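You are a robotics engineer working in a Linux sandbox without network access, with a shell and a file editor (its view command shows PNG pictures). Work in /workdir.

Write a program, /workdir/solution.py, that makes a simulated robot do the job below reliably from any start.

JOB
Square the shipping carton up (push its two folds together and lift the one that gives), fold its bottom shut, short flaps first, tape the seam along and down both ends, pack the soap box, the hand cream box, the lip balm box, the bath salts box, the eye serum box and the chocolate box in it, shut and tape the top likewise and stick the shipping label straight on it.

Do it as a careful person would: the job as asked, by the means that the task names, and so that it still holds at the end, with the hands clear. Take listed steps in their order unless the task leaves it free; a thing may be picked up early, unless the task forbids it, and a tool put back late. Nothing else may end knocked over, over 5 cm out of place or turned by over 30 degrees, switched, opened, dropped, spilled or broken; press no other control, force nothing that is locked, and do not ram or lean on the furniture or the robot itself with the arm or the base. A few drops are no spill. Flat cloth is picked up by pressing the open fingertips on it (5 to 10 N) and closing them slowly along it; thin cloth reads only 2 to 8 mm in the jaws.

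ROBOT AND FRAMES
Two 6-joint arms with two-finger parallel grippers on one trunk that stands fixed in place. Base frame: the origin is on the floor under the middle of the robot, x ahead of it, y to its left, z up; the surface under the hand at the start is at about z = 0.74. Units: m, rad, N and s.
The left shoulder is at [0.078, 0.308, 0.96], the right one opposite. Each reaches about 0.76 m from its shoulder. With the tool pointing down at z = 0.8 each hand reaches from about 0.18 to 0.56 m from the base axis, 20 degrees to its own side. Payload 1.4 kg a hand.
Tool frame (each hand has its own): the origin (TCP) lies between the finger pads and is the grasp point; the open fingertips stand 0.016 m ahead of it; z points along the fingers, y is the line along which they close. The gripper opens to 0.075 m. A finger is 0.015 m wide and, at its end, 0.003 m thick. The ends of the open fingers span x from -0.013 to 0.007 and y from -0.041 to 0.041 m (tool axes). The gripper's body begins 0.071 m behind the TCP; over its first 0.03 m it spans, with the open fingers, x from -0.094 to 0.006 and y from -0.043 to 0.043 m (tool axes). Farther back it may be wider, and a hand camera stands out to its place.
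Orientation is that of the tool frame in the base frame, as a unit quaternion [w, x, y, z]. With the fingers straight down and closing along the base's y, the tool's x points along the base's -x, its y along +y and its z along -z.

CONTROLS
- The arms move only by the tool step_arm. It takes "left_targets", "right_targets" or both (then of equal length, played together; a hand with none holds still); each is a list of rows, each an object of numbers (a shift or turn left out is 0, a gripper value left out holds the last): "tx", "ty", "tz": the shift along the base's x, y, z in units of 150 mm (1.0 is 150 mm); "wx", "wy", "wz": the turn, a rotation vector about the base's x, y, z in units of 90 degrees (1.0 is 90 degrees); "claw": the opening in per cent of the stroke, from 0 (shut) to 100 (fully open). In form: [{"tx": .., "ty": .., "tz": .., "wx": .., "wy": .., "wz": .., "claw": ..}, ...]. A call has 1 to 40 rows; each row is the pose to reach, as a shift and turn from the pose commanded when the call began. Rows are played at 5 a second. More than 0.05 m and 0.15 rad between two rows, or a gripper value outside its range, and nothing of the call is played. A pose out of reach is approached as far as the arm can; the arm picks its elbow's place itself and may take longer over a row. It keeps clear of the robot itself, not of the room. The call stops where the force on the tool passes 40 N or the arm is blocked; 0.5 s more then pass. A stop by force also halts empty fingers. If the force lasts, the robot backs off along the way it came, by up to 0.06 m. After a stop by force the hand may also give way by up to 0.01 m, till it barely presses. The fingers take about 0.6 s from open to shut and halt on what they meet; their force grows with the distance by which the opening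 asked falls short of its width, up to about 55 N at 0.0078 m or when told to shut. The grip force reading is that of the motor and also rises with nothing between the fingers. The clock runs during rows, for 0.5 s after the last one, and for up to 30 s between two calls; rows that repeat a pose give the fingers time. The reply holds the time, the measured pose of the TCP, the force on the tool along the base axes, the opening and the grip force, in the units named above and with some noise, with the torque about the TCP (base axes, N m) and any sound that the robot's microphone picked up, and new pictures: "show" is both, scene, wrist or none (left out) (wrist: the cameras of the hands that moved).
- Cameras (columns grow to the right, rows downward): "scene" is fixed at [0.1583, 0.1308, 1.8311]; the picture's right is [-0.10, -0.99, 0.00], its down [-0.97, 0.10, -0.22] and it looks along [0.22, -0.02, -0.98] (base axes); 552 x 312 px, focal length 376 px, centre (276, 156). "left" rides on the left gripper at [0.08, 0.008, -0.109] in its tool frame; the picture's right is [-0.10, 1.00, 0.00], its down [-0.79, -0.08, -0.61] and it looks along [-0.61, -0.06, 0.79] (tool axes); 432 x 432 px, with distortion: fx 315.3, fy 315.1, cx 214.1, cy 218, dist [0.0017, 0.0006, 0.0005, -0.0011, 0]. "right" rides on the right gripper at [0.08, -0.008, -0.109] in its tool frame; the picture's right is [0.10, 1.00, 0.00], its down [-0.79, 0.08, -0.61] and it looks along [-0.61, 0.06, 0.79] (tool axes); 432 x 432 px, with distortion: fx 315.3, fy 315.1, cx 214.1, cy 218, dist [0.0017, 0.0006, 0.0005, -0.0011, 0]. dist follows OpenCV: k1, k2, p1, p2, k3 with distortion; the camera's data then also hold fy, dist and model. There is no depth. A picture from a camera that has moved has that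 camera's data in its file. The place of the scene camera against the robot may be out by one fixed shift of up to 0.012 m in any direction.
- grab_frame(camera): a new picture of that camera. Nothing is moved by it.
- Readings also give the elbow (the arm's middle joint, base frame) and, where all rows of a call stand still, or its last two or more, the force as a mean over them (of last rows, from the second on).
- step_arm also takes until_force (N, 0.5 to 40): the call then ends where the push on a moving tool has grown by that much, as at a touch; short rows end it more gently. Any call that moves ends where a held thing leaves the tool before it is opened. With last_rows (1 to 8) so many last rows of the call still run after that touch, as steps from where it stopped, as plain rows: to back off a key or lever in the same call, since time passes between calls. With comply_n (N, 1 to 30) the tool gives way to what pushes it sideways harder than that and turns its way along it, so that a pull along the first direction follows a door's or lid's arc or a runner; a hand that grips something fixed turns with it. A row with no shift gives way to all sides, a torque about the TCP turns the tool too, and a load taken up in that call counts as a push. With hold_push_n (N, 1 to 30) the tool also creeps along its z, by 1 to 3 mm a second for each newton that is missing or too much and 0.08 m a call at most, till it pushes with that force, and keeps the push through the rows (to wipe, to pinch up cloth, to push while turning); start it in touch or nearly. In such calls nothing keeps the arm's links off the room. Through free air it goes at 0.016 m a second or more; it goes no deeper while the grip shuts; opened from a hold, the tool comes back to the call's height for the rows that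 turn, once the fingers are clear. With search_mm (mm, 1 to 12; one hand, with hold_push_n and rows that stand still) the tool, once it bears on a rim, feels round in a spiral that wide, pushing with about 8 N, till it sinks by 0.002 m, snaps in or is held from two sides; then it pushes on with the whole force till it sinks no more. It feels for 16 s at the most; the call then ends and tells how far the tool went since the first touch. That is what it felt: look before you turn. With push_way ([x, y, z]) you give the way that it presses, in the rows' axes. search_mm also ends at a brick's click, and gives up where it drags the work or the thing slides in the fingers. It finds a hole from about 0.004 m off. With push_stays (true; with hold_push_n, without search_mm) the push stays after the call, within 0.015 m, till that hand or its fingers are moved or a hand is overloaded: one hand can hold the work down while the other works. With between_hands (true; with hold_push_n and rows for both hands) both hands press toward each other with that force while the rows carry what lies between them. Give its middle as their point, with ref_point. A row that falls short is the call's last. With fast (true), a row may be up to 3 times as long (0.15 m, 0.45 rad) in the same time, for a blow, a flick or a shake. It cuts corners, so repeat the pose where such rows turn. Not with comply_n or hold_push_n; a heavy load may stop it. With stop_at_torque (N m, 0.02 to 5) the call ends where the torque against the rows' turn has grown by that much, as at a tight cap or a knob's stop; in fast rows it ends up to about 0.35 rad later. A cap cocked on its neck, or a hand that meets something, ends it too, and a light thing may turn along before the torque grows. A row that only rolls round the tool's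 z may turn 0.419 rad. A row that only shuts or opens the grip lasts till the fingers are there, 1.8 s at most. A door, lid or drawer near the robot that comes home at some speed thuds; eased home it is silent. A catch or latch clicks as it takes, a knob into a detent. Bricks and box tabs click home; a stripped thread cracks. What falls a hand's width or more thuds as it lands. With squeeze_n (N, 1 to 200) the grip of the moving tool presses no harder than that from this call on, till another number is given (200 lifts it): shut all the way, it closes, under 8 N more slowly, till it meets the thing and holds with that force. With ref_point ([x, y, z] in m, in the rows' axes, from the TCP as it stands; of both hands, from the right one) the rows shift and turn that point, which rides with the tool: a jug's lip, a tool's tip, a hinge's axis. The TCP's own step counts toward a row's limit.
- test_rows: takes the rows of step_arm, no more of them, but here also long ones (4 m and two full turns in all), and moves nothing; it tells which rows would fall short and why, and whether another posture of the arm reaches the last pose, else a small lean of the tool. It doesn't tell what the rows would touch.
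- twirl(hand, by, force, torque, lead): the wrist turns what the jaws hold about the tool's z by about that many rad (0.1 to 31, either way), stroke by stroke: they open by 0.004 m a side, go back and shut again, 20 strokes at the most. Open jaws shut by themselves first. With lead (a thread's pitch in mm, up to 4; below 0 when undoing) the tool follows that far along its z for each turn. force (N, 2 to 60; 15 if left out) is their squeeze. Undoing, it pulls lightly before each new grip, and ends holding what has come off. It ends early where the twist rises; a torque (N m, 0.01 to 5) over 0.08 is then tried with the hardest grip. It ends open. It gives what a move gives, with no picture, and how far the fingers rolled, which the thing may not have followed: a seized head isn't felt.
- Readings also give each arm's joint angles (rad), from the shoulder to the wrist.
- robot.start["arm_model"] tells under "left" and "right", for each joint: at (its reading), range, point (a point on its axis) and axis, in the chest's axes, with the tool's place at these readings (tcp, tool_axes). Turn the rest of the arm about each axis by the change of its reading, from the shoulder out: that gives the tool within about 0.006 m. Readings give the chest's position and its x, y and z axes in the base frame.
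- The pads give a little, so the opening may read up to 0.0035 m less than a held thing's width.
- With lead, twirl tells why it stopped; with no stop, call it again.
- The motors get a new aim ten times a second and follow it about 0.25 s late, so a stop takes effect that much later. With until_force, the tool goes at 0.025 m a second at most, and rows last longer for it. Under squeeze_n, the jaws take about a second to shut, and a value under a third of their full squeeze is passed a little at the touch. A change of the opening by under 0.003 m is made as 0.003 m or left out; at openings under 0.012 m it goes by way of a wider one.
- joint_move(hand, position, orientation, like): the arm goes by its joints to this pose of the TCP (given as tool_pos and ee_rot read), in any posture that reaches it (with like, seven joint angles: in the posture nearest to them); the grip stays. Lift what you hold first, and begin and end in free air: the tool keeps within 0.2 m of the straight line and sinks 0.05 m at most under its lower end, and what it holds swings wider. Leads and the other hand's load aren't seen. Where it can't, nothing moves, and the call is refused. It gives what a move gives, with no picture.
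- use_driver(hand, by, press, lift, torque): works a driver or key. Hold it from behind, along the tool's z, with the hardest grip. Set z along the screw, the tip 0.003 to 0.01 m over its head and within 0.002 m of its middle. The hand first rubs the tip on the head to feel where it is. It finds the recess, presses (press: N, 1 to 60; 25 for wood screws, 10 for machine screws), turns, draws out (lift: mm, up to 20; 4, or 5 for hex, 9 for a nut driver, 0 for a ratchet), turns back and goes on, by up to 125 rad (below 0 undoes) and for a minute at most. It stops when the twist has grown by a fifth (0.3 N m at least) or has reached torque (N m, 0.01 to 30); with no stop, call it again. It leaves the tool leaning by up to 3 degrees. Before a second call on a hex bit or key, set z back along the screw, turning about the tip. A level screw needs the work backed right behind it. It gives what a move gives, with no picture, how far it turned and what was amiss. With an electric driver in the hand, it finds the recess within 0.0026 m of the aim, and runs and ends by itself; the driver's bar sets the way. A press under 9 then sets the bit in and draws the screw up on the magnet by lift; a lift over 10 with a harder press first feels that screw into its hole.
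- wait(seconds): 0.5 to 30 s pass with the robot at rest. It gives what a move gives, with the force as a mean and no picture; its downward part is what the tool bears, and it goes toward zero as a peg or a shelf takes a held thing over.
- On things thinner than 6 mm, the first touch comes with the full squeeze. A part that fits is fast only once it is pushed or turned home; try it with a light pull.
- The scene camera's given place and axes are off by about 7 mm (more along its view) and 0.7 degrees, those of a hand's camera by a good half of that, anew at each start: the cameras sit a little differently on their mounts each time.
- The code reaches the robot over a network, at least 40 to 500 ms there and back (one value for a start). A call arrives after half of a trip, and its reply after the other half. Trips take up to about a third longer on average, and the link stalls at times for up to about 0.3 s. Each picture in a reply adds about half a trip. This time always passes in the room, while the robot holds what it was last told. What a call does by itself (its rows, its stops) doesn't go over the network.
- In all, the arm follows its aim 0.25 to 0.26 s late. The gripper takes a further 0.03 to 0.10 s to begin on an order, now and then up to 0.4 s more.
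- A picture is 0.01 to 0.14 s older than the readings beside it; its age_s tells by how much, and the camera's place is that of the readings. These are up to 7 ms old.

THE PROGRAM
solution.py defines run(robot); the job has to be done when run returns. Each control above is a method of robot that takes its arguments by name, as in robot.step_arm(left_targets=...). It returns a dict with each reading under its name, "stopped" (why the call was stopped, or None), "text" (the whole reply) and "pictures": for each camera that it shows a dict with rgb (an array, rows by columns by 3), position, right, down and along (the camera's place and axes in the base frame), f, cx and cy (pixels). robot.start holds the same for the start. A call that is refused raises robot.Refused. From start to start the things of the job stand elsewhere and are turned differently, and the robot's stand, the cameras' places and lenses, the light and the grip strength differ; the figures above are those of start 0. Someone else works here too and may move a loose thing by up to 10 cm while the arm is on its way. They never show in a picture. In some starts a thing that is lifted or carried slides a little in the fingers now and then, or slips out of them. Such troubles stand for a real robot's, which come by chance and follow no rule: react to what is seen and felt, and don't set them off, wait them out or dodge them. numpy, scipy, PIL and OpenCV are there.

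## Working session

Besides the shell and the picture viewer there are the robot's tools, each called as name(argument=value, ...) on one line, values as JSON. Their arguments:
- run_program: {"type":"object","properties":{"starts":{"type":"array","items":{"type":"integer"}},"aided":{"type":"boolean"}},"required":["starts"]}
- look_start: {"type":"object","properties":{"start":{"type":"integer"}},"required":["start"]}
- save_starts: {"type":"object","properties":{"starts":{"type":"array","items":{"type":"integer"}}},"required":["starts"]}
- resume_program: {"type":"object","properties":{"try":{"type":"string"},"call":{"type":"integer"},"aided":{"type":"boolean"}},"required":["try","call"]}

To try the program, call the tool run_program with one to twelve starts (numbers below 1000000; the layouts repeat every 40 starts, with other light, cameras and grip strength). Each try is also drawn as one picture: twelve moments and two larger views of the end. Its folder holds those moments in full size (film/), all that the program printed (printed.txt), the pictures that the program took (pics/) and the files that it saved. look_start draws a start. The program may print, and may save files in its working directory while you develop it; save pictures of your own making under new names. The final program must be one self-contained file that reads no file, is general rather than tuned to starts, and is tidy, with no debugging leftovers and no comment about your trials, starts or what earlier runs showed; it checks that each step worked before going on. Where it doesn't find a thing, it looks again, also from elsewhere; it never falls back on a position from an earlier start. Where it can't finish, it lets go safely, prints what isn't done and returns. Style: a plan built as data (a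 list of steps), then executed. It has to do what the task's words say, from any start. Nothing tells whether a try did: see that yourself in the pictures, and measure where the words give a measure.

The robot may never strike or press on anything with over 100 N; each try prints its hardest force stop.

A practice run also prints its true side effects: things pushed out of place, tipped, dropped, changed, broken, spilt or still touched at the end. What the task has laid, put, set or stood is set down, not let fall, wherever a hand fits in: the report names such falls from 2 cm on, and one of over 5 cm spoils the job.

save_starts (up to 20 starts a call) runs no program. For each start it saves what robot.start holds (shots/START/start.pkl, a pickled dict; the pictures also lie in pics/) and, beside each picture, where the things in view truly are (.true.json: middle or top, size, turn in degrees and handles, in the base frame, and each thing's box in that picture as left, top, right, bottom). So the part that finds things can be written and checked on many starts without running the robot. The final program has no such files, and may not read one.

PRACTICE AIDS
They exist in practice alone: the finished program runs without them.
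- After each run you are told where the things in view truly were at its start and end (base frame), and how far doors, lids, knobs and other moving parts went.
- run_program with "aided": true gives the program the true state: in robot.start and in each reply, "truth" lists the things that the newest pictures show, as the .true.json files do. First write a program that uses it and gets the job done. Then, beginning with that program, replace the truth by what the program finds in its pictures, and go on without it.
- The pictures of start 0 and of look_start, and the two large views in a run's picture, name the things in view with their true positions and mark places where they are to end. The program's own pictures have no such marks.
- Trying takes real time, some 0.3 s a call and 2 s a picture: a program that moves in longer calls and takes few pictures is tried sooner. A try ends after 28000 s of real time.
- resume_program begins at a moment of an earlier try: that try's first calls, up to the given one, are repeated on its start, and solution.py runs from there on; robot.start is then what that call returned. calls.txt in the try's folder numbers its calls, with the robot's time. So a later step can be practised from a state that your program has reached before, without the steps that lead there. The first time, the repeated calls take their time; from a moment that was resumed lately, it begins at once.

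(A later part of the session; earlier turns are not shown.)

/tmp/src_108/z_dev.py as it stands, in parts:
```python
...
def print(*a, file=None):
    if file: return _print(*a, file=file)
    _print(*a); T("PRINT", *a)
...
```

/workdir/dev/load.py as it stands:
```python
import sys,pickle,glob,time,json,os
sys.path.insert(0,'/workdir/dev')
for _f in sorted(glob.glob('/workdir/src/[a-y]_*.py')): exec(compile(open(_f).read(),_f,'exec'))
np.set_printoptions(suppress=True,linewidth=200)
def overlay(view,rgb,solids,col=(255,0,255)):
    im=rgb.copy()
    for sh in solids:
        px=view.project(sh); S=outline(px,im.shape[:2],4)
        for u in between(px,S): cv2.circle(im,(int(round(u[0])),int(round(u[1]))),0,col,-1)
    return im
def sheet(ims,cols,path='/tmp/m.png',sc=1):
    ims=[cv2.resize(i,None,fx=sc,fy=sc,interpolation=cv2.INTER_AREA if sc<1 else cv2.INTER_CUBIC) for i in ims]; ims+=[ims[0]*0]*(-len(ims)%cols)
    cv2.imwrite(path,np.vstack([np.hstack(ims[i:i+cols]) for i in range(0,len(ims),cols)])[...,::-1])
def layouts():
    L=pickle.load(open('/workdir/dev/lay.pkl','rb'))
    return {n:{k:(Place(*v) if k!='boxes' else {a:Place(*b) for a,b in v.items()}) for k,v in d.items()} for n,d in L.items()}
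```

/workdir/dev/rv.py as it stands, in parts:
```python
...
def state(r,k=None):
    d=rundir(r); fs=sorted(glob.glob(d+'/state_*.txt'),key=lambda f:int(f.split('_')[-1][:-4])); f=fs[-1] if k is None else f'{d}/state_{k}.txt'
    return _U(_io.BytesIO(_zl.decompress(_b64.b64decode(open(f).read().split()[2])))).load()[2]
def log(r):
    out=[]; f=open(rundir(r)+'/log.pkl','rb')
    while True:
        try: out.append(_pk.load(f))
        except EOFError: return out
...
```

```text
truly, at the start (base frame, m): shipping carton middle [0.339, 0.206, 0.742], turned -85.0 degrees; soap box middle [0.296, 0.37, 0.754], turned -79.0 degrees; shipping carton inside top [0.297, 0.202, 0.818], turned -85.0 degrees; hand cream box middle [0.296, 0.484, 0.755], turned -104.0 degrees; lip balm box middle [0.432, 0.381, 0.752], turned -102.0 degrees; bath salts box middle [0.416, 0.472, 0.756], turned -69.0 degrees; eye serum box middle [0.523, 0.316, 0.756], turned -75.0 degrees; chocolate box middle [0.58, 0.443, 0.751], turned -101.0 degrees; shipping label middle [0.427, -0.363, 0.815], turned -101.0 degrees; shipping carton back bottom flap middle [0.268, 0.049, 0.751], turned to 0.0 degrees (shut 90.0, open 0.0); shipping carton back wall middle [0.354, 0.057, 0.751], turned to 178.0 degrees (shut 90.0, open 0.0); shipping carton left bottom flap middle [0.254, 0.234, 0.748], turned to 0.0 degrees (shut 90.0, open 0.0); shipping carton left wall middle [0.336, 0.241, 0.748], turned to 2.0 degrees (shut 90.0, open 0.0); shipping carton front bottom flap middle [0.253, 0.198, 0.742], turned to 0.0 degrees (shut 90.0, open 0.0); shipping carton back top flap middle [0.439, 0.065, 0.751], turned to 0.0 degrees (shut 90.0, open 0.0); shipping carton left top flap middle [0.418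, 0.249, 0.748], turned to 0.0 degrees (shut 90.0, open 0.0)
truly, at the end (base frame, m): shipping carton middle [0.481, 0.125, 0.79], turned -68.0 degrees; shipping label middle [0.408, 0.096, 0.84], turned 23.0 degrees; shipping carton left top flap middle [0.382, 0.164, 0.834], turned to 89.9 degrees (shut 90.0, open 0.0); shipping carton back top flap middle [0.374, 0.081, 0.838], turned to 90.1 degrees (shut 90.0, open 0.0); shipping carton left wall middle [0.367, 0.199, 0.79], turned to 90.0 degrees (shut 90.0, open 0.0); shipping carton back wall middle [0.338, 0.067, 0.79], turned to 90.0 degrees (shut 90.0, open 0.0); shipping carton front top flap middle [0.445, 0.11, 0.838], turned to 90.2 degrees (shut 90.0, open 0.0); shipping carton right top flap middle [0.437, 0.028, 0.834], turned to 89.9 degrees (shut 90.0, open 0.0); blue tape gun middle [0.442, -0.199, 0.769], turned 4.0 degrees; label feeder middle [0.453, -0.368, 0.777], turned -101.0 degrees; shipping carton right wall middle [0.451, -0.008, 0.79], turned to 90.0 degrees (shut 90.0, open 0.0)
truly, parts that move: shipping carton back bottom flap turns from 90 (shut) to 0 (open) degrees: 0 at the start, -17.6 to 90.3 on the way, 90 at the end; shipping carton back wall turns from 90 (shut) to 0 (open) degrees: 178 at the start, 45 to 178 on the way, 90 at the end; shipping carton left bottom flap turns from 90 (shut) to 0 (open) degrees: 0 at the start, 0 to 135.3 on the way, 89.7 at the end; shipping carton left wall turns from 90 (shut) to 0 (open) degrees: 2 at the start, 2 to 135 on the way, 90 at the end; shipping carton front bottom flap turns from 90 (shut) to 0 (open) degrees: 0 at the start, -1.4 to 90.3 on the way, 90 at the end; shipping carton back top flap turns from 90 (shut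) to 0 (open) degrees: 0 at the start, -1.2 to 90.3 on the way, 90.1 at the end; shipping carton left top flap turns from 90 (shut) to 0 (open) degrees: 0 at the start, -109.4 to 135.2 on the way, 89.9 at the end; shipping carton front top flap turns from 90 (shut) to 0 (open) degrees: 0 at the start, 0 to 90.3 on the way, 90.2 at the end
square the carton up: that did not work
pack the soap box: the soap box is not between the fingers
ok 568 1633

start 184: the program ran to its end; ended at 2656 s after 1083 calls; force stops 0; side effects: none; picture: runs/109_start184/film.png
truly, at the start (base frame, m): shipping carton middle [0.439, 0.121, 0.742], turned -127.0 degrees; soap box middle [0.268, 0.345, 0.754], turned -103.0 degrees; shipping carton inside top [0.406, 0.147, 0.818], turned -127.0 degrees; hand cream box middle [0.268, 0.435, 0.755], turned -78.0 degrees; lip balm box middle [0.39, 0.38, 0.752], turned -104.0 degrees; bath salts box middle [0.42, 0.486, 0.756], turned -77.0 degrees; eye serum box middle [0.545, 0.405, 0.756], turned -80.0 degrees; chocolate box middle [0.535, 0.502, 0.751], turned -80.0 degrees; shipping label middle [0.365, -0.361, 0.815], turned -94.0 degrees; shipping carton back bottom flap middle [0.28, 0.054, 0.751], turned to 0.0 degrees (shut 90.0, open 0.0); shipping carton back wall middle [0.348, 0.002, 0.751], turned to 178.0 degrees (shut 90.0, open 0.0); shipping carton back top flap middle [0.417, -0.051, 0.751], turned to 0.0 degrees (shut 90.0, open 0.0); shipping carton front bottom flap middle [0.37, 0.173, 0.742], turned to 0.0 degrees (shut 90.0, open 0.0); shipping carton left bottom flap middle [0.395, 0.199, 0.748], turned to 0.0 degrees (shut 90.0, open 0.0); shipping carton left wall middle [0.46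, 0.149, 0.748], turned to 2.0 degrees (shut 90.0, open 0.0); shipping carton front top flap middle [0.508, 0.069, 0.742], turned to 0.0 degrees (shut 90.0, open 0.0)
truly, at the end (base frame, m): shipping carton middle [0.35, -0.008, 0.79], turned -134.0 degrees; shipping label middle [0.365, -0.361, 0.815], turned -94.0 degrees; shipping carton back top flap middle [0.267, 0.072, 0.838], turned to 90.2 degrees (shut 90.0, open 0.0); shipping carton back wall middle [0.239, 0.099, 0.79], turned to 90.2 degrees (shut 90.0, open 0.0); shipping carton left top flap middle [0.346, 0.098, 0.834], turned to 89.9 degrees (shut 90.0, open 0.0); shipping carton right top flap middle [0.243, -0.007, 0.834], turned to 89.9 degrees (shut 90.0, open 0.0); shipping carton front top flap middle [0.322, 0.018, 0.838], turned to 90.2 degrees (shut 90.0, open 0.0); shipping carton right wall middle [0.216, -0.035, 0.79], turned to 89.8 degrees (shut 90.0, open 0.0); shipping carton left wall middle [0.373, 0.125, 0.79], turned to 89.8 degrees (shut 90.0, open 0.0); label feeder middle [0.391, -0.363, 0.777], turned -94.0 degrees; blue tape gun middle [0.452, -0.219, 0.769], turned -43.0 degrees
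truly, parts that move: shipping carton back bottom flap turns from 90 (shut) to 0 (open) degrees: 0 at the start, -20.9 to 90.4 on the way, 90 at the end; shipping carton back wall turns from 90 (shut) to 0 (open) degrees: 178 at the start, 45 to 178 on the way, 90.2 at the end; shipping carton back top flap turns from 90 (shut) to 0 (open) degrees: 0 at the start, -1.1 to 90.4 on the way, 90.2 at the end; shipping carton front bottom flap turns from 90 (shut) to 0 (open) degrees: 0 at the start, 0 to 90.3 on the way, 90 at the end; shipping carton left bottom flap turns from 90 (shut) to 0 (open) degrees: 0 at the start, 0 to 139.1 on the way, 89.7 at the end; shipping carton left wall turns from 90 (shut) to 0 (open) degrees: 2 at the start, 2 to 135 on the way, 89.8 at the end; shipping carton front top flap turns from 90 (shut) to 0 (open) degrees: 0 at the start, 0 to 90.3 on the way, 90.2 at the end; shipping carton right bottom flap turns from 90 (shut) to 0 (open) degrees: -0 at the start, -0 to 139.7 on the way, 89.7 at the end
as blocked; the commanded pose is now the measured one
turn the carton round: the move was stopped: stopped in row 22 (right hand): the arm was blocked; the commanded pose is now the measured one
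withdraw: the move was stopped: stopped in row 20 (right hand): the arm was blocked; the commanded pose is now the measured one
tape the bottom from the other end: the move was stopped: stopped in row 15 (right hand): the arm was blocked; the commanded pose is now the measured one
withdraw: the move was stopped: stopped in row 19 (right hand): the arm was blocked; the commanded pose is now the measured one
pack the eye serum box: the eye serum box is not to be seen
pack the eye serum box: the eye serum box is not to be seen
pack the eye serum box: the eye serum box is not to be seen
pack the eye serum box: the eye serum box is not to be seen
pack the eye serum box: the move was stopped: stopped in row 11 (left hand): the arm was blocked; the commanded pose is now the measured one
tape the top from one end: the tape does not hold the flaps shut
turn the carton round: the move was stopped: stopped in row 24 (right hand): the arm was blocked; the commanded pose is now the measured one
withdraw: the move was stopped: stopped in row 14 (right hand): the arm was blocked; the commanded pose is now the measured one
turn the carton round: the move was stopped: stopped in row 24 (right hand): the arm was blocked; the commanded pose is now the measured one
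withdraw: the move was stopped: stopped in row 14 (right hand): the arm was blocked; the commanded pose is now the measured one
lay the gun down and inspect the top tape: that did not work
set the carton right: the move was stopped: stopped in row 24 (right hand): the arm was blocked; the commanded pose is now the measured one
withdraw: the move was stopped: stopped in row 20 (right hand): the arm was blocked; the commanded pose is now the measured one
set the carton right: the move was stopped: stopped in row 24 (right hand): the arm was blocked; the commanded pose is now the measured one
withdraw: the move was stopped: stopped in row 20 (right hand): the arm was blocked; the commanded pose is now the measured one
set the carton right: the move was stopped: out of reach
set the carton right: the move was stopped: out of reach
set the carton right: the move was stopped: out of reach
set the carton right: the move was stopped: out of reach
set the carton right: the move was stopped: out of reach
FAILED set the carton right

start 186: the program ran to its end; ended at 1676 s after 571 calls; force stops 0; side effects: none; picture: runs/109_start186/film.png
truly, at the start (base frame, m): shipping carton middle [0.428, 0.21, 0.742], turned -118.0 degrees; soap box middle [0.231, 0.371, 0.754], turned -85.0 degrees; shipping carton inside top [0.391, 0.23, 0.818], turned -118.0 degrees; hand cream box middle [0.229, 0.472, 0.755], turned -83.0 degrees; lip balm box middle [0.391, 0.449, 0.752], turned -89.0 degrees; bath salts box middle [0.356, 0.513, 0.756], turned -91.0 degrees; eye serum box middle [0.516, 0.458, 0.756], turned -71.0 degrees; chocolate box middle [0.454, 0.565, 0.751], turned -91.0 degrees; shipping label middle [0.32, -0.317, 0.815], turned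 -89.0 degrees; shipping carton right bottom flap middle [0.268, 0.086, 0.744], turned to -0.0 degrees (shut 90.0, open 0.0); shipping carton back bottom flap middle [0.281, 0.119, 0.751], turned to 0.0 degrees (shut 90.0, open 0.0); shipping carton back wall middle [0.357, 0.078, 0.751], turned to 178.0 degrees (shut 90.0, open 0.0); shipping carton back top flap middle [0.433, 0.037, 0.751], turned to 0.0 degrees (shut 90.0, open 0.0); shipping carton front bottom flap middle [0.352, 0.251, 0.742], turned to 0.0 degrees (shut 90.0, open 0.0); shipping carton left bottom flap middle [0.372, 0.28, 0.748], turned to 0.0 degrees (shut 90.0, open 0.0); blue tape gun middle [0.395, -0.17, 0.769], turned -2.0 degrees
truly, at the end (base frame, m): shipping carton middle [0.488, 0.129, 0.79], turned -68.0 degrees; shipping label middle [0.419, 0.104, 0.84], turned 23.0 degrees; shipping carton left top flap middle [0.389, 0.169, 0.834], turned to 89.9 degrees (shut 90.0, open 0.0); shipping carton back top flap middle [0.381, 0.086, 0.838], turned to 90.2 degrees (shut 90.0, open 0.0); shipping carton left wall middle [0.375, 0.204, 0.79], turned to 90.0 degrees (shut 90.0, open 0.0); label feeder middle [0.345, -0.317, 0.777], turned -89.0 degrees; shipping carton back wall middle [0.345, 0.072, 0.79], turned to 90.0 degrees (shut 90.0, open 0.0); shipping carton front top flap middle [0.453, 0.115, 0.838], turned to 90.2 degrees (shut 90.0, open 0.0); blue tape gun middle [0.398, -0.171, 0.769], turned -2.0 degrees; shipping carton right top flap middle [0.444, 0.032, 0.834], turned to 89.9 degrees (shut 90.0, open 0.0)
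truly, parts that move: shipping carton right bottom flap turns from 90 (shut) to 0 (open) degrees: -0 at the start, -0 to 138.8 on the way, 89.7 at the end; shipping carton back bottom flap turns from 90 (shut) to 0 (open) degrees: 0 at the start, -18.7 to 90.3 on the way, 90 at the end; shipping carton back wall turns from 90 (shut) to 0 (open) degrees: 178 at the start, 45 to 178 on the way, 90 at the end; shipping carton back top flap turns from 90 (shut) to 0 (open) degrees: 0 at the start, -1.2 to 90.3 on the way, 90.2 at the end; shipping carton front bottom flap turns from 90 (shut) to 0 (open) degrees: 0 at the start, 0 to 90.3 on the way, 90 at the end; shipping carton left bottom flap turns from 90 (shut) to 0 (open) degrees: 0 at the start, 0 to 140 on the way, 89.7 at the end; shipping carton left wall turns from 90 (shut) to 0 (open) degrees: 2 at the start, 2 to 135 on the way, 90 at the end; shipping carton right wall turns from 90 (shut) to 0 (open) degrees: 2 at the start, 2 to 135 on the way, 90 at the end
square the carton up: the move was stopped: stopped in row 10 (right hand): the arm was blocked (hand on something outside); the commanded pose is now the measured one
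withdraw: the carton does not stand as it should
square the carton up: the carton does not give
square the carton up: that did not work
ok 571 1676
```

```bash
cd /workdir; cat runs/109_start184/printed.txt | cut -c1-150 | head -12; grep -nE "^====|GRASP|PRINT" runs/109_start184/trace.txt | cut -c1-170 | head -50
```

```text
square the carton up: the carton does not give
tape the bottom from one end: the move was stopped: stopped in row 6 (right hand): the arm was blocked; the commanded pose is now the measured one
withdraw: the move was stopped: stopped in row 19 (right hand): the arm was blocked; the commanded pose is now the measured one
tape the bottom from one end: the move was stopped: stopped in row 2 (right hand): the arm was blocked; the commanded pose is now the measured one
turn the carton round: the move was stopped: stopped in row 19 (right hand): the arm was blocked; the commanded pose is now the measured one
withdraw: the move was stopped: stopped in row 20 (right hand): the arm was blocked; the commanded pose is now the measured one
turn the carton round: the move was stopped: stopped in row 22 (right hand): the arm was blocked; the commanded pose is now the measured one
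withdraw: the move was stopped: stopped in row 20 (right hand): the arm was blocked; the commanded pose is now the measured one
tape the bottom from the other end: the move was stopped: stopped in row 15 (right hand): the arm was blocked; the commanded pose is now the measured 
withdraw: the move was stopped: stopped in row 19 (right hand): the arm was blocked; the commanded pose is now the measured one
pack the eye serum box: the eye serum box is not to be seen
pack the eye serum box: the eye serum box is not to be seen
1:==== 0 calibrate the arms
22:==== 1 find the things
45:==== 2 clear the spot to work at
60:==== 3 bring the flat carton within easy reach
72:==== 4 square the carton up
78:PRINT square the carton up: the carton does not give
79:==== None withdraw
82:==== 3 bring the flat carton within easy reach
87:==== 4 square the carton up
101:==== 5 stand it bottom up
113:==== 6 fold the short bottom flaps
125:==== 7 fold the long bottom flaps
146:==== 8 set the carton right
147:==== 9 tape the bottom from one end
174:    GRASP [1.2 0.9 0.3] true [ 60. -16.  11.] seen [ 58. -18.   8.]
192:PRINT tape the bottom from one end: the move was stopped: stopped in row 6 (right hand): the arm was blocked; the commanded pose is now the measured one
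193:==== None withdraw
197:PRINT withdraw: the move was stopped: stopped in row 19 (right hand): the arm was blocked; the commanded pose is now the measured one
198:==== 8 set the carton right
199:==== 9 tape the bottom from one end
203:    GRASP [0.8 0.9 0.6] true [ 61. -17.  10.] seen [ 59. -18.   8.]
218:PRINT tape the bottom from one end: the move was stopped: stopped in row 2 (right hand): the arm was blocked; the commanded pose is now the measured one
219:==== None withdraw
231:==== 8 set the carton right
235:    GRASP [1.  0.2 0.6] true [ 60. -18.  10.] seen [ 59. -18.   8.]
245:==== 9 tape the bottom from one end
249:    GRASP [2.6 0.3 0.6] true [ 60. -16.  10.] seen [ 57. -18.   8.]
272:==== 10 turn the carton round
276:    GRASP [0.6 0.  0.3] true [ 61. -17.  10.] seen [ 60. -18.   8.]
281:PRINT turn the carton round: the move was stopped: stopped in row 19 (right hand): the arm was blocked; the commanded pose is now the measured one
282:==== None withdraw
286:PRINT withdraw: the move was stopped: stopped in row 20 (right hand): the arm was blocked; the commanded pose is now the measured one
287:==== 10 turn the carton round
291:    GRASP [0.6 0.5 0.8] true [ 60. -17.  11.] seen [ 59. -18.   8.]
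296:PRINT turn the carton round: the move was stopped: stopped in row 22 (right hand): the arm was blocked; the commanded pose is now the measured one
297:==== None withdraw
301:PRINT withdraw: the move was stopped: stopped in row 20 (right hand): the arm was blocked; the commanded pose is now the measured one
302:==== 10 turn the carton round
306:    GRASP [1.5 0.7 0.8] true [ 60. -17.  10.] seen [ 58. -18.   8.]
321:    GRASP [0.9 0.4 0.5] true [ 61. -17.  11.] seen [ 59. -18.   8.]
334:    GRASP [0.1 0.5 0.6] true [ 61. -16.  11.] seen [ 60. -18.   8.]
344:==== 11 tape the bottom from the other end
348:    GRASP [0.1 0.5 0.7] true [ 61. -18.  12.] seen [ 60. -18.   8.]
361:PRINT tape the bottom from the other end: the move was stopped: stopped in row 15 (right hand): the arm was blocked; the commanded pose is now the measured one
362:==== None withdraw
366:PRINT withdraw: the move was stopped: stopped in row 19 (right hand): the arm was blocked; the commanded pose is now the measured one
367:==== 10 turn the carton round
368:==== 11 tape the bottom from the other end
372:    GRASP [1.2 0.7 1.7] true [ 61. -17.  12.] seen [ 58. -18.   9.]
394:==== 12 lay the gun down and inspect the bottom tape
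```

```bash
cd /workdir && cat dev/s.sh dev/pk.py; dev/s.sh 109_155 21 14 | cut -c1-330
```

```text
#!/bin/bash
# s.sh RUN_START FROMSTEP [count]: compact trace from a step on
r=${1%_*}; st=${1#*_}; d=/workdir/runs/$(printf %03d $r)_start$st
sed 's/label\[[^]]*\] y[-0-9.]* t0//; s/feeder\[[^]]*\] y[-0-9.]* t0//; s/ in\[[^]]*\]//; s/ [BLR]w[89][0-9.]*//g; s/ op0//g; s/ op75//g; s/ r[01] / /g; s/  */ /g; s/\[ /[/g; s/ \]/]/g' $d/trace.txt | ( [ -z "$B" ] && sed 's/ [FLRB]b[-0-9.]*//g' || sed 's/ [FLRB]t[-0-9.]*//g' ) | ( [ -z "$X" ] && sed -E 's/ (soap|hand|lip|bath|eye|chocolate)\[[^]]*\] y[-0-9.]* t[0-9]*//g' || cat ) | ( [ -z "$F" ] && grep -v "^ fit" || cat ) | awk -v k="$2" '$1=="====" && $2==k {on=1} on' | cut -c1-${W:-190} | tail -n +${4:-1} | head -${3:-40}
"""pk.py RUN_START box : the packing of one box, with its true place in the carton's axes"""
exec(open('/workdir/dev/rv.py').read())
import re
r,name=sys.argv[1],sys.argv[2]
L={e['n']:e for e in log(r)}; on=False; C=None
for line in open(rundir(r)+'/trace.txt'):
    line=line.rstrip()
    if line.startswith('===='):
        if 'withdraw' not in line: on=('pack the '+name) in line
    m=re.match(r'\[(\d+)\] (left|right|scene) t=',line)
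    if m:
        tr=L[int(m[1])].get('truth') or []
        ins=next((t for t in tr if t['name']=='shipping carton inside'),None); c=next((t for t in tr if t['name']=='shipping carton'),None)
        if ins and c: C=Place(*ins['top'][:2],wrap(c['yaw']+90,180))
        b=next((t for t in tr if t['name'].startswith(name)),None)
        line=line.split(' t=')[0]+(f" C{np.round(C[:3],3)}" if C else '')+(f" box{b['centre']} y{b['yaw']} t{b.get('tilt')} rel{(((V(*b['centre'])-C())@C.axes)*1000).round()[:2]} dy{wrap(b['yaw']-C.yaw+90,180):.0f}" if b and C else '')
    if on and (len(sys.argv)<4 or not re.match(r'\[\d+\] t=',line)): print(line[:170])
==== 21 fold the short top flaps
[377] t=1061 | l [0.366 0.273 0.913] e[-1 -1 -1] F[2 2 -0] | r [0.446 -0.108 0.914] e[-3 0 0] F[-4 2 0] 
[378] t=1065 | l [0.371 0.207 0.883] e[-8 -12 1] r4 F[2 3 -2] | r [0.423 -0.041 0.879] e[-14 12 -2] r4 F[-0 -1 -1] 
[379] t=1069 | l [0.387 0.148 0.813] e[-6 -1 7] F[-3 -2 10] | r [0.417 0.007 0.801] e[-5 -9 -5] r2 F[-3 2 4] 
[381] t=1086 | l [0.371 0.245 0.936] e[-1 -2 -4] F[-1 -2 -1] | r [0.442 -0.08 0.935] e[-1 2 -5] F[-0 1 -1] 
[382] t=1090 | l [0.267 0.196 1.034] e[1 -1 -3] F[-0 2 -2] | r [0.258 -0.037 1.027] e[1 2 -1] F[1 1 0] op74 
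[383] left t=1090 C[0.329, 0.068, 0.79] y102 t90 Bt-1 Ft0.5 Lt81.7 Rt69.9
[384] right t=1090 C[0.329, 0.068, 0.79] y102 t90 Bt-1 Ft0.5 Lt81.7 Rt69.9
PRINT fold the short top flaps: a short flap did not go far enough down
==== None withdraw
[386] t=1095 | l [0.246 0.203 1.065] e[-0 -0 -3] F[0 -0 -1] | r [0.235 -0.046 1.054] e[1 -0 -3] F[0 0 -1] op74 
[387] t=1101 | l [0.181 0.222 1.065] e[1 0 -1] F[1 -1 1] | r [0.182 -0.227 1.063] e[1 0 -1] F[1 2 -0] op74 
[388] t=1105 | l [0.264 0.198 1.036] e[-1 0 -0] F[1 -2 2] | r [0.254 -0.04 1.028] e[-1 -1 1] F[0 -1 0] op74 
[389] left t=1105 C[0.329, 0.068, 0.79] y102 t90 Bt-1 Ft0.5 Lt81.7 Rt69.9
```

```bash
cd /workdir && dev/s.sh 109_184 9 26 28 | cut -c1-210; echo; B=1 dev/s.sh 109_184 10 12 | cut -c1-210; grep -E "^\[" runs/109_start184/trace.txt | head -22 | tail -3 | cut -c1-200; grep arms runs/109_start184/trace.txt
```

```text
[131] NOTE ['heard: rip']
[131] t=339 | r [0.465 0.006 0.871] e[-0 -4 -7] F[-2 -6 -5] op22 
[132] NOTE ['heard: rip']
[132] t=341 | r [0.471 0.004 0.91] e[4 -2 -5] F[0 -2 -7] op22 
[133] t=344 | r [0.466 0.01 0.947] e[0 1 -0] F[-1 -1 -6] op22 
[134] NOTE ['heard: rip, rip']
[134] t=347 | r [0.426 0.089 0.924] e[-6 9 -2] r2 F[-0 -3 4] op22 
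[135] t=351 | l [0.289 0.38 0.972] e[-0 -1 -2] F[-1 -0 -1] op48 
[136] NOTE ['heard: rip, rip']
[136] t=354 | r [0.356 0.244 0.926] e[2 1 -3] F[2 5 -3] op22 
[137] NOTE ['heard: snap']
[137] t=355 | r [0.354 0.247 0.906] e[0 3 -0] F[2 4 -2] op22 
[138] t=358 | r [0.461 0.032 0.997] e[5 3 2] F[1 2 -4] op22 
[139] NOTE ['stopped in row 6 (right hand): the arm was blocked; the commanded pose is now the measured one']
[139] t=361 | r [0.433 -0.16 0.916] e[-27 -9 -34] r7 F[1 0 -3] op22 stopped in row 6 (right hand): the arm was blocked; the commanded pose is now the measured one
PRINT tape the bottom from one end: the move was stopped: stopped in row 6 (right hand): the arm was blocked; the commanded pose is now the measured one
==== None withdraw
[141] t=365 | l [0.275 0.408 1.019] e[-0 -0 -2] r7 F[0 0 -0] op60 GIVE8 | r [0.475 -0.197 1.249] e[11 3 31] r7 F[-2 -0 -7] op22 
[142] NOTE ['stopped in row 19 (right hand): the arm was blocked; the commanded pose is now the measured one']
[142] t=370 | l [0.175 0.214 1.074] e[1 0 0] F[1 0 -1] | r [0.465 -0.15 0.944] e[5 1 -6] F[0 -0 -4] op22 stopped in row 19 (right hand): the arm was blocked; the commanded pose is now the me
PRINT withdraw: the move was stopped: stopped in row 19 (right hand): the arm was blocked; the commanded pose is now the measured one
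==== 8 set the carton right
==== 9 tape the bottom from one end
[143] t=374 | l [0.359 -0.005 1.179] e[2 2 0] F[-0 -0 1] 
[146] left t=376 C[0.341, 0.08, 0.864] y-63 t90 gun[0.462, -0.212, 1.046] y165.0 t81
 GRASP [0.8 0.9 0.6] true [61. -17. 10.] seen [59. -18. 8.]

==== 10 turn the carton round
[192] t=495 | l [0.35 -0.031 1.181] e[1 -1 -3] F[2 -1 1] 
[193] left t=495 C[0.335, 0.081, 0.864] y-79 t90 gun[0.469, -0.231, 1.084] y116.0 t89 Bb90.3 Fb90.3 Lb90.1 Rb90
 GRASP [0.6 0. 0.3] true [61. -17. 10.] seen [60. -18. 8.]
[194] t=504 | l [0.379 0.262 0.955] e[-1 -1 -1] F[-1 -0 -1] | r [0.444 -0.072 0.958] e[-0 -0 2] r2 F[-4 -3 -4] op22 
[195] t=510 | l [0.299 0.195 0.953] e[-0 -1 -3] F[-0 -1 -2] | r [0.548 0.013 0.963] e[23 20 7] r13 F[-3 -4 -6] op22 GIVE6 
[196] NOTE ['stopped in row 19 (right hand): the arm was blocked; the commanded pose is now the measured one']
[196] t=515 | r [0.43 -0.18 0.921] e[-30 -5 -29] r7 F[-0 -0 -4] op22 stopped in row 19 (right hand): the arm was blocked; the commanded pose is now the measured one
PRINT turn the carton round: the move was stopped: stopped in row 19 (right hand): the arm was blocked; the commanded pose is now the measured one
==== None withdraw
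[198] t=519 | l [0.268 0.226 1.018] e[-1 -0 -3] F[0 0 -1] op12 | r [0.472 -0.221 1.25] e[10 3 32] r7 F[-2 -1 -6] op22 
[199] NOTE ['stopped in row 20 (right hand): the arm was blocked; the commanded pose is now the measured one']
[20] left t=44 C[0.439, 0.121, 0.742] y-127 t0 soap[0.268, 0.345, 0.754] y-103.0 t90 in[0.406, 0.147, 0.818] hand[0.268, 0.435, 0.755] y-78.0 t90 lip[0.39, 0.38, 0.752] y-104.0 t90 bath[0.42, 0.486, 0
[21] right t=44 C[0.439, 0.121, 0.742] y-127 t0 soap[0.268, 0.345, 0.754] y-103.0 t90 in[0.406, 0.147, 0.818] hand[0.268, 0.435, 0.755] y-78.0 t90 lip[0.39, 0.38, 0.752] y-104.0 t90 bath[0.42, 0.486, 
[22] t=49 | l [0.227 0.397 0.998] e[1 1 0] r1 F[ 2 -0  1] op75 | r [ 0.262 -0.36   1.01 ] e[ 5 -1 -1] r1 F[ 1 -1  0] op75 
==== 0 calibrate the arms
    arms [  0.394   0.062 -37.509] share 0.96 n 1310 [-0.2  0.5 -1.5 -4.5 -1.5 -2.3] [ 0.4 -0.1  0.1  5.   1.3  0.3]
```

```bash
cd /workdir && cat src/f_fold.py
```

```text
# ---------------------------------------------------------------- making up the carton

FOLD = 0.185
LONG_FLAP_FOLDED = 40


def slant(hand, yaw, pitch, lean, roll=0):
    """Fingers pointing down, but ahead by pitch and towards the other hand by lean."""
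    return Rz(yaw) @ Ry(-pitch) @ Rx(-SIDE[hand] * lean) @ Rz(SIDE[hand] * roll) @ DOWN


def both(pose, **extra):
    """A stage in which each hand has the aim pose(hand, side)."""
    return {hand: pose(hand, SIDE[hand]) for hand in HANDS} | extra


def shut(stage):
    return {hand: stage[hand]._replace(claw=0) for hand in HANDS if hand in stage}


def make_room(job, grip):
    """Nudge aside what lies so near a fold that a slanted finger would land on it."""
    flat, stages = job.flat, [{}, {"step": 0.008}, {"step": 0.006}, {}, {"step": 0.03}]
    things = {"left": [job.boxes[box.name].carry(box_solid(box)) for box in BOXES],
              "right": [job.gun.carry(GUN_ROLL), job.gun.carry(GUN_HANDLE)]}
    for hand, room in (("left", 0.054), ("right", 0.04)):
        side, R = SIDE[hand], slant(hand, flat.yaw, 18, -12)
        lane = flat.carry(block((grip - 0.018, side * FOLD, 0), (grip + 0.03, side * (FOLD + room - 0.003), 0)))
        if min(gap(lane, thing) for thing in things[hand]) < 0:
            for stage, (y, z) in zip(stages, ((-0.008, 0.78), (-0.008, 0.757), (room, 0.755), (0.01, 0.757), (0.01, 0.83))):
                stage[hand] = aim(flat(grip, side * (FOLD + y), z), R)
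    if stages[0]:
        job.rig.swing(**{hand: target.shifted(0.07 * UP) for hand, target in shut(stages[0]).items()})
        job.rig.move(*stages, step=0.02)


def folding_spot(job):
    return job.spot if job.parking else job.spot._replace(y=max(job.spot.y, job.gun.y + 0.215))


def grip_line(flat):
    """How far beyond the walls' middle the folds are pushed, to keep the nearer hand off the shelf."""
    return np.clip(0.31 - min(flat(0, FOLD)[0], flat(0, -FOLD)[0]), -0.015, 0.025)


def fold_axes(hand, yaw, risen=0):
    """The tool's axes at a fold: with the carton flat, and once the fold has risen fully."""
    pitch, lean = mix(V(15, 35) if hand == "left" else V(20, -2), V(10, 45), risen)
    return slant(hand, yaw, pitch, lean)


def fold_strain(job, flat):
    """Above 1 where an arm has to stretch too straight for a fold, or to lean too far from the shelf."""
    strains = []
    for hand, arm in job.rig.arms.items():
        target = aim(flat(grip_line(flat), SIDE[hand] * FOLD, TABLE), fold_axes(hand, flat.yaw))
        lean = math.degrees(np.linalg.norm(rotation_vector(clear_of_shelf(target).R @ target.R.T)))
        strains += [lean / 9, (1.2 - arm.joints(target.position, target.R)[2]) / 0.4]
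    return max(strains)


def on_folds(flat, grip, heights, force=0, down=(0, 0), out=0, **extra):
    tips = {hand: flat(grip, SIDE[hand] * (FOLD + 0.002 + out), z) for hand, z in zip(HANDS, heights)}
    way = unit(tips["right"] - tips["left"])
    return both(lambda hand, side: aim(tips[hand], fold_axes(hand, flat.yaw), side * force * way - down[side < 0] * UP), **extra)


def reach_folds(job):
    """Set the fingertips down beside the folds.  Returns the heights at which they meet the table."""
    rig, flat, grip = job.rig, job.flat, grip_line(job.flat)
    make_room(job, grip)
    rig.swing(**shut(on_folds(flat, grip, (0.85, 0.85), out=0.011)))
    rig.move(on_folds(flat, grip, (0.76, 0.76), out=0.011, step=0.025), on_folds(flat, grip, (0.73, 0.73), out=0.011, step=0.005))
    floor = V(*(rig.point(hand)[2] for hand in HANDS))
    if floor.max() > TABLE + 0.01:
        raise Trouble("a finger did not get down to the table")
    return floor


def lies_open(job):
    return job.carton and not job.guesses and job.carton.skew > -70


def shift_flat(job):
    """Slide the flat carton, between the fingertips, to where both hands reach its folds with ease."""
    if lies_open(job):
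        return
    job.carton, job.guesses = None, []
    look_at_flat(job)
    if fold_strain(job, job.flat) > 1:
        rig, flat, grip = job.rig, job.flat, grip_line(job.flat)
        way = [flat.towards(Place(0.44, flat.y, 0), share) for share in np.arange(0, 1.01, 0.1)]
        last = next((k + 1 for k, place in enumerate(way) if fold_strain(job, place) < 0.4), len(way))
        *way, end = way[:last + 1]
        low = reach_folds(job) + 0.003
        rig.move(on_folds(flat, grip, low, out=0.011), *(on_folds(place, grip, low, 7) for place in (*way, end, end)),
                 on_folds(end, grip, low), on_folds(end, grip, low + 0.01, out=0.008), on_folds(end, grip, low + 0.12, step=0.03))
        look_at_flat(job)


def open_sleeve(job):
    """Push the folds together, lift the one that gives, open the sleeve past square and lay it on its long wall."""
    rig, flat, grip, goal = job.rig, job.flat, grip_line(job.flat), Place(0.425, folding_spot(job).y, 0)
    floor = reach_folds(job)
    expect_sleeve(job, goal)

    def push(force, lift, down, **extra):
        return on_folds(flat, grip, floor + (lift, 0.001), force, (down, 1), **extra)

    def opened(front, end, force, step=0.015, out=0, up=0):
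        """The front wall and the right end wall rise by these angles from the corner that stays on the table."""
        share = ramp(max(front + end, 2 * end), 35, 150)
        corner = Place(*flat(grip, -0.035)[:2], flat.yaw).towards(Place(*goal(grip, -0.112)[:2], 0), share)
        left = corner(0, 0.2215 * cosd(front) + out, floor[0] + 0.2215 * sind(front) + up)
        right = corner(0, -0.151 * cosd(end) - out, floor[1] + 0.149 * sind(end) + up / 3)
        way = force * unit(right - left)
        return {"left": aim(left, fold_axes("left", corner.yaw, share), way),
                "right": aim(right, fold_axes("right", corner.yaw, share), -way), "step": step}

    rig.move(push(0, 0.003, 0, out=0.011), push(3, 0.002, 0), push(3, 0, 1), push(3, 0, 2.5), push(3, 0, 5, hold=2))
    rig.move(push(21, 0, 3, hold=2), push(21, 0.022, 0, step=0.006, hold=2), opened(11, 4, 21, 0.008),
             opened(11, 12, 15, 0.008), opened(10, 25, 11, 0.008), opened(15, 42, 7))
    if np.linalg.norm(rig.point("left") - rig.point("right")) > 0.345:
        rig.move(opened(10, 25, 11), opened(5, 4, 11), push(7, 0.002, 0), push(0, 0.003, 0, out=0.008))
        job.carton, job.guesses = None, []
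        raise Trouble("the carton does not give")
    rig.move(opened(27, 58, 5), opened(38, 78, 5), opened(42, 93, 6), opened(42, 93, 8))
    rig.wait(10)
    rig.move(opened(42, 93, 5), opened(30, 90, 3), opened(18, 87, 1), opened(7, 86, 0, out=0.006),
             opened(7, 86, 0, out=0.03), opened(7, 86, 0, 0.03, out=0.05, up=0.22))


def expect_sleeve(job, place):
    job.carton = Carton(place, 0, (0, 0, 0, 0), 1)
    job.guesses = [job.carton._replace(skew=skew) for skew in (0, -20, -40, -60)]


def push_past_square(job):
    """Right a sleeve that lies askew: push its right end wall over, while the left fingertip keeps it from sliding."""
    rig, place, skew = job.rig, job.carton.place, job.carton.skew
    corner = Place(*place(0, -HALF_LENGTH - HALF_WIDTH * sind(skew))[:2], place.yaw)
    expect_sleeve(job, Place(*corner(0, HALF_LENGTH)[:2], place.yaw))

    def pushed(angle, force=0, out=0, up=0, **extra):
        rise, face = V(0, -cosd(angle), sind(angle)), V(0, sind(angle), cosd(angle))
        left = corner(0, 2 * HALF_LENGTH + CARD_THICKNESS + out, TABLE + 0.006 + up)
        right = corner(*(0.13 * rise - CARD_THICKNESS * face + V(0, -out, TABLE + CARD_THICKNESS + up / 2)))
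        return {"left": aim(left, slant("left", place.yaw, 10, 52), force * place.axes @ V(0, -face[1], 0)),
                "right": aim(right, slant("right", place.yaw, 10, 45), force * place.axes @ face), **extra}

    rig.swing(**shut(pushed(90 + skew, out=0.04, up=0.22)))
    rig.move(pushed(90 + skew, out=0.02, up=0.02, step=0.025), pushed(90 + skew, out=0.012), pushed(90 + skew, 2),
             *(pushed(angle, 4) for angle in np.linspace(90 + skew, 120, 5)))
    rig.wait(10)
    rig.move(pushed(120, 1), pushed(105), pushed(90, step=0.006), pushed(90, out=0.02), pushed(90, out=0.05, up=0.22, step=0.03))


def square_up(job):
    (push_past_square if lies_open(job) else open_sleeve)(job)


def is_square(job):
    look_at_carton(job)
    return abs(job.carton.skew) < 12


def flap_pinch(job, place, hand, side, roll, lean, rise=90, bend=None):
    """A pinch on the far or the near long flap, with the carton's open end risen so far from the level."""
    half, skew = (HINGE_BOTTOM_UP + FLAP - TABLE) / 2, job.carton.skew
    body = place.axes @ Ry(rise - 90)
    flap = Ry(-side * job.carton.flaps[side < 0:][2] if bend is None else bend)
    middle = place(z=TABLE + half * sind(rise) + (HALF_WIDTH + CARD_THICKNESS) * cosd(rise))
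    hinge = side * (HALF_WIDTH + 0.002) * Rz(skew)[:, 0] + (job.hinge - TABLE - half) * UP
    return aim(middle + body @ (hinge + flap @ V(0, 0, 0.056)), body @ flap @ slant(hand, 0, 0, lean, roll), ref=ZERO)


def backed(target, by, claw=None):
    return target.shifted(-by * target.R[:, 2])._replace(claw=claw)


def carry_by_flap(job, ways, path):
    """Take the pinch that suits the arms best, and follow path(way) with it."""
    rig = job.rig
    way = max(ways, key=lambda way: min(rig.arms[way[0]].margin(backed(target, 0.02)) for target in path(way)))
    hand, (first, *further) = way[0], path(way)
    rig.swing(**{other: rig.home(other) for other in HANDS} | {hand: backed(first, 0.065, STROKE)})
    rig.go(hand, first, step=0.02)
    rig.move({hand: further[0]._replace(claw=0), "hold": 4})
    if rig.opening(hand) < 0.0008:
        raise Trouble("the flap is not between the fingers")
    rig.go(hand, *further[1:], step=0.015)
    rig.grip(hand, 0.04)
    rig.go(hand, backed(further[-1], 0.07), step=0.02)


def stand_up(job):
    """Pinch the upper bottom flap of the lying sleeve, and tip the sleeve up by it."""
    place, goal = job.carton.place, folding_spot(job)

    def path(way):
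        bent = flap_pinch(job, place, *way, 0, 30)
        return [bent.shifted(-0.016 * UP), bent] + [
            flap_pinch(job, place.towards(goal, ramp(rise, 25, 90)), *way, rise, 5).shifted(lift * UP)
            for rise, lift in ((25, 0.02), (40, 0.035), (60, 0.035), (75, 0.03), (90, 0.025), (90, 0.01), (90, 0.001))]

    if job.carton.lying:
        job.guesses = [job.carton._replace(place=goal, lying=0), job.carton]
        carry_by_flap(job, itertools.product(HANDS, [1], [-90], (25, 35)), path)
    else:
        haul(job, goal)


def is_at(job, goal):
    return job.carton.place.distance(goal) < 0.015 and abs(job.carton.place.yaw - goal.yaw) < 5


def haul(job, goal):
    """Slide the standing carton to the goal by one of its upright long flaps."""
    def path(way):
        return [flap_pinch(job, place.towards(goal, share), *way).shifted(lift * UP)
                for share, lift in ((0, 0), (0, 0), (0.1, 0.003), (0.5, 0.003), (0.9, 0.003), (1, 0))]

    place, sides = job.carton.place, [side for side, lean in zip((1, -1), job.carton.flaps[2:]) if lean < 30]
    if sides and not is_at(job, goal):
        job.guesses = [job.carton._replace(place=goal), job.carton]
        carry_by_flap(job, itertools.product(HANDS, sides, (-90, 90), (5, 25)), path)


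def keep_at_spot(job):
    """Haul the carton back if it has got far from where it is worked at."""
    goal = folding_spot(job)
    if job.carton.place.distance(goal) > 0.035 or abs(job.carton.place.yaw - goal.yaw) > 12:
        haul(job, goal)
        look_at_carton(job)


def ready_to_fold(job):
    look_at_carton(job)
    return not job.carton.lying and is_at(job, folding_spot(job))


def fold_short_flaps(job):
    """Fold both short flaps in well past level and hold them there, so that they stay about level."""
    keep_at_spot(job)
    expect_flaps(job, (85, 85) + job.carton.flaps[2:])
    rig, place = job.rig, job.carton.place

    def pressed(angle, force, out=0, up=0, **extra):
        def pose(hand, side):
            rise, face = V(0, -side * sind(angle), cosd(angle)), V(0, side * cosd(angle), sind(angle))
            point = place(*(V(0, side * HALF_LENGTH, job.hinge + up) + 0.052 * rise + (0.008 + out) * face))
            R = slant(hand, place.yaw, 25 - 0.08 * max(angle, 0), np.interp(angle, (0, 90, 135), (45, 35, 27)))
            return aim(point, R, -force * place.axes @ (face if angle > 0 else V(0, side, 0)))
        return both(pose, **extra)

    if min(job.carton.flaps[:2]) < -15:
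        outside = both(lambda hand, side: pressed(-80, 0, 0.015)[hand].shifted(0.03 * side * place.axes[:, 1]))
        rig.swing(**shut(both(lambda hand, side: outside[hand].shifted(0.09 * UP))))
        rig.move(outside | {"step": 0.02}, pressed(-80, 0, 0.015), pressed(-70, 8, hold=2), pressed(-50, 8), pressed(-25, 6))
    else:
        rig.swing(**shut(pressed(0, 0, 0.07, 0.03)))
        rig.move(pressed(0, 0, 0.02, step=0.03), pressed(0, 0))
    rig.move(*(pressed(angle, 6) for angle in (0, 30, 60, 90, 115, 135)))
    rig.wait(12)
    depth = job.hinge - max(rig.point(hand)[2] for hand in HANDS)
    rig.move(*(pressed(angle, 0) for angle in (110, 80, 50, 20)), pressed(0, 0, 0.05, 0.05), step=0.02)
    look_at_carton(job)
    if depth < 0.03:
        raise Trouble("a short flap did not go far enough down")


def fold_long_flaps(job):
    """Crease the near flap and then the far one; each time the other hand keeps the carton from sliding.

    On its way down a long flap catches on the short flaps' edges, and slides over them under a steady push.
    """
    keep_at_spot(job)
    expect_flaps(job, (85, 85, 50, 50))
    job.bare = set(HANDS)
    rig, place, hinge, more = job.rig, job.carton.place, job.hinge, min(job.failures, 4)

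    def flap(hand, angle, force, out, up, aside):
        side = SIDE[hand]
        rise, face = V(-side * sind(angle), 0, cosd(angle)), V(side * cosd(angle), 0, sind(angle))
        point = V(side * HALF_WIDTH, side * aside, hinge + up) + (0.005 + out) * face
        if hand == "left":
            return aim(place(*point + 0.052 * rise), slant(hand, place.yaw, 14 + 60 * aside, 52, -25), -force * place.axes @ face)
        lever, pitch, lean = (np.interp(angle, (0, 55, 90), values) for values in ((0.057, 0.053, 0.048), (45, 42, 33), (35, 32, 22)))
        return aim(place(*point + lever * rise), slant(hand, place.yaw, pitch, lean, 10), -force * place.axes @ face)

    def flaps(far, near, far_force=0, near_force=0, out=0, up=0, aside=0, **extra):
        return {"left": flap("left", far, far_force, out, up, aside), "right": flap("right", near, near_force, out, up, aside), **extra}

    def wall(across=0, out=0, up=0):
        return aim(place(-HALF_WIDTH - 0.008 - out, 0, hinge + up - 0.02), slant("right", place.yaw, 38, 32, 55),
                   place.axes @ V(across, 0, 0))

    def hooked(angle, force=0, out=0, **extra):
        """The flat of the left fingers lies across the far flap's edge, so that it cannot slip over it."""
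        share, rise, face = ramp(angle, 40, 62), Ry(-angle) @ UP, Ry(-max(angle, 48)) @ V(1, 0, 0)
        point = place(*(V(HALF_WIDTH, mix(-0.022, -0.012, share), hinge) + mix(FLAP, 0.057, share) * rise + (0.005 + out) * face))
        R = slant("left", place.yaw, np.interp(angle, (30, 90), (35, 12)), 45, -90)
        return {"left": aim(point, R, -force * place.axes @ face, mix(V(-0.005, -0.01, -0.024), TIP, share)),
                "right": wall(force * face[0]), **extra}

    def is_past_the_catch():
        return (rig.point("left") - rig.point("right")) @ place.axes[:, 0] < 0.101

    clear = {"left": hooked(0, 0, 0.03)["left"].shifted(V(0, 0.12, 0.04)), "right": wall(0, 0.03, 0.1)}
    if job.carton.flaps[3] < LONG_FLAP_FOLDED:
        rig.swing(**shut(flaps(0, 0, out=0.025, up=0.05, aside=0.17)))
        rig.move(flaps(0, 0, out=0.03, up=0.012, aside=0.12, step=0.03), flaps(0, 0, out=0.03, up=0.012, step=0.025),
                 flaps(0, 0, out=0.005), flaps(3, 3, 5, 5), flaps(15, 18, 7, 7), flaps(20, 30, 7.5, 7.5))
        for force in np.arange(8.5, 13, 0.4):
            rig.move(flaps(20, 42, 7.5, force, hold=4))
            if is_past_the_catch():
                rig.move(flaps(20, 55, 5.5, 10, hold=2), flaps(18, 70, 3.5, 10), flaps(15, 88, 0.5, 11))
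                rig.wait(5)
                rig.move(flaps(12, 88), flaps(10, 60), step=0.015)
                break
        rig.move(flaps(0, 35, out=0.02))
    else:
        rig.swing(**shut(clear))
    if job.carton.flaps[2] < LONG_FLAP_FOLDED:
        rig.move(hooked(0, 0, 0.02, right=wall(0, 0.02, 0.05)), {"right": wall(0, 0.015)}, hooked(0), step=0.015)
        rig.move(hooked(10, 7), hooked(28, 8), hooked(42, 9 + more, hold=10), hooked(52, 11 + more, hold=3),
                 hooked(62, 11 + more, hold=2), hooked(75, 10), hooked(88, 12), may_stop=True)
        rig.wait(5)
        rig.move(hooked(88), hooked(65, right=wall(0, 0.015)), hooked(45, 0, 0.015, right=wall(0, 0.02, 0.03)))
    rig.move(clear, step=0.03)


def long_flaps_folded(job):
    look_at_carton(job)
    return min(job.carton.flaps[2:]) > LONG_FLAP_FOLDED
```

```bash
cd /workdir && cat dev/rv.py | head -30; cat > /tmp/a.py <<'E'
exec(open('/workdir/dev/rv.py').read())
L={e['n']:e for e in log('109_184')}
for n in (138,139,141,142,143,194,195,196,198,199):
    e=L[n]; print(n,np.round(e['right_joint angles'],2),e['right_tool_pos'],e['right_contact_force'],e['right_torque'], e['right_elbow'])
job=state('109_184',9)
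print(job.spot,job.carton.place)
E
python3 /tmp/a.py; grep -n "GRASP" -B4 runs/109_start184/trace.txt | head -8 | cut -c1-200
```

```text
"""views of a run, rebuilt offline with the calibrated arms of its state file"""
exec(open('/workdir/dev/load.py').read())
import pickle as _pk, io as _io, zlib as _zl, base64 as _b64
class _U(_pk.Unpickler):
    def persistent_load(s,n): return None if n=='SPY' else globals()[n]
def rundir(r):
    a,_,st=str(r).partition('_'); return glob.glob(f'/workdir/runs/{int(a):03d}_start{st or "*"}')[0]
def state(r,k=None):
    d=rundir(r); fs=sorted(glob.glob(d+'/state_*.txt'),key=lambda f:int(f.split('_')[-1][:-4])); f=fs[-1] if k is None else f'{d}/state_{k}.txt'
    return _U(_io.BytesIO(_zl.decompress(_b64.b64decode(open(f).read().split()[2])))).load()[2]
def log(r):
    out=[]; f=open(rundir(r)+'/log.pkl','rb')
    while True:
        try: out.append(_pk.load(f))
        except EOFError: return out
def views(r,job=None):
    """dict n -> (view, rgb, truth)"""
    d=rundir(r); job=job or state(r); L=log(r); files=sorted(glob.glob(d+'/pics/*.png')); files=[f for f in files if not os.path.basename(f).startswith('000')]
    grabs=[]; rd={}
    for e in L:
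        rd.update(e)
        if e['call']=='grab_frame': grabs.append(dict(rd))
    files=files[-len(grabs):]; out={}
    for f,e in zip(files,grabs):
        h=f[:-4].split('_')[-1]
        if h=='scene': continue
        pic=json.load(open(f[:-4]+'.json')); pic['rgb']=cv2.imread(f)[...,::-1].copy()
        w,x,y,z=e[h+'_ee_rot']; v=View(pic,job.rig.arms[h],np.delete(e[h+'_joint angles'],2),(V(*e[h+'_tool_pos']),Rotation.from_quat([x,y,z,w]).as_matrix())); v.rgb=pic['rgb']; v.truth=e.get('truth'); v.file=f; out[e['n']]=v
    return out
138 [0.75 0.04 0.   1.51 0.12 1.86 0.05] [0.4592, 0.0082, 1.2217] [1.1, 1.5, -3.5] [0.06, -0.02, 0.01] [0.0822, -0.2802, 1.224]
139 [ 0.28 -0.34  0.    2.05  0.09  1.64  0.09] [0.4542, -0.1966, 1.1391] [1.2, 0.5, -3.1] [0.06, -0.09, 0.02] [-0.005, -0.3191, 1.209]
141 [ 0.28 -0.21  0.    1.5   0.39  1.64  0.09] [0.463, -0.193, 1.2768] [-2.1, -0.4, -6.6] [0.09, -0.05, -0.02] [0.025, -0.3102, 1.218]
142 [ 0.28 -0.33  0.    2.02  0.    1.65  0.09] [0.4644, -0.1936, 1.1692] [0.5, -0.4, -3.8] [0.06, -0.07, 0.01] [-0.0029, -0.3179, 1.21]
143 [ 0.28 -0.33  0.    2.02  0.    1.65  0.09] [0.4645, -0.1935, 1.1684] [-1.0, -0.8, -3.7] [0.08, -0.01, 0.0] [-0.0029, -0.3179, 1.21]
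194 [ 0.66  0.65  0.    1.09  1.48  2.09 -0.85] [0.434, -0.1503, 0.987] [-4.2, -3.1, -4.3] [0.35, 0.0, 0.03] [0.2031, -0.1889, 1.169]
195 [ 0.69  1.04  0.    0.45  1.34  2.24 -1.03] [0.5453, -0.0683, 0.9921] [-3.0, -4.4, -6.5] [0.72, -0.36, 0.01] [0.251, -0.142, 1.0931]
196 [ 0.18 -0.37  0.    2.04  0.12  1.55  0.08] [0.4519, -0.2216, 1.1445] [-0.1, -0.5, -3.7] [0.09, -0.12, 0.01] [-0.0139, -0.3129, 1.2061]
198 [ 0.19 -0.24  0.    1.52  0.4   1.55  0.07] [0.4602, -0.2184, 1.278] [-2.0, -1.4, -6.2] [0.06, -0.08, 0.04] [0.0179, -0.308, 1.2159]
199 [ 0.18 -0.35  0.    2.02  0.03  1.55  0.08] [0.4639, -0.2197, 1.1721] [1.0, 0.0, -4.2] [0.1, -0.1, 0.0] [-0.0102, -0.3129, 1.208]
Place(x=0.412, y=np.float64(0.095), yaw=15, raised=0.0) Place(x=np.float64(0.4110050329104571), y=np.float64(0.09842475443421408), yaw=np.float64(10.25607221863359), raised=0.0)
170-[126] t=325 | r [ 0.462 -0.15   0.952] e[2 1 2] r0 F[ 0  0 -4] op22 
171-[127] t=329 | l [ 0.351 -0.007  1.189] e[0 1 2] r0 F[ 0 -0  2] op75 
172-[128] left t=329 C[0.341, 0.084, 0.864] y-64 t90 soap[0.31, 0.338, 0.754] y-70.0 t90 in[0.41, 0.118, 0.906] hand[0.268, 0.435, 0.755] y-78.0 t90 lip[0.39, 0.38, 0.752] y-104.0 t90 bath[0.42, 0.486
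173-    fit [ 0.001 -0.001  0.348] share 0.74 n 57
174:    GRASP [1.2 0.9 0.3] true [ 60. -16.  11.] seen [ 58. -18.   8.]
--
199-==== 9 tape the bottom from one end
200-[143] t=374 | l [ 0.359 -0.005  1.179] e[2 2 0] r1 F[-0 -0  1] op75 
```

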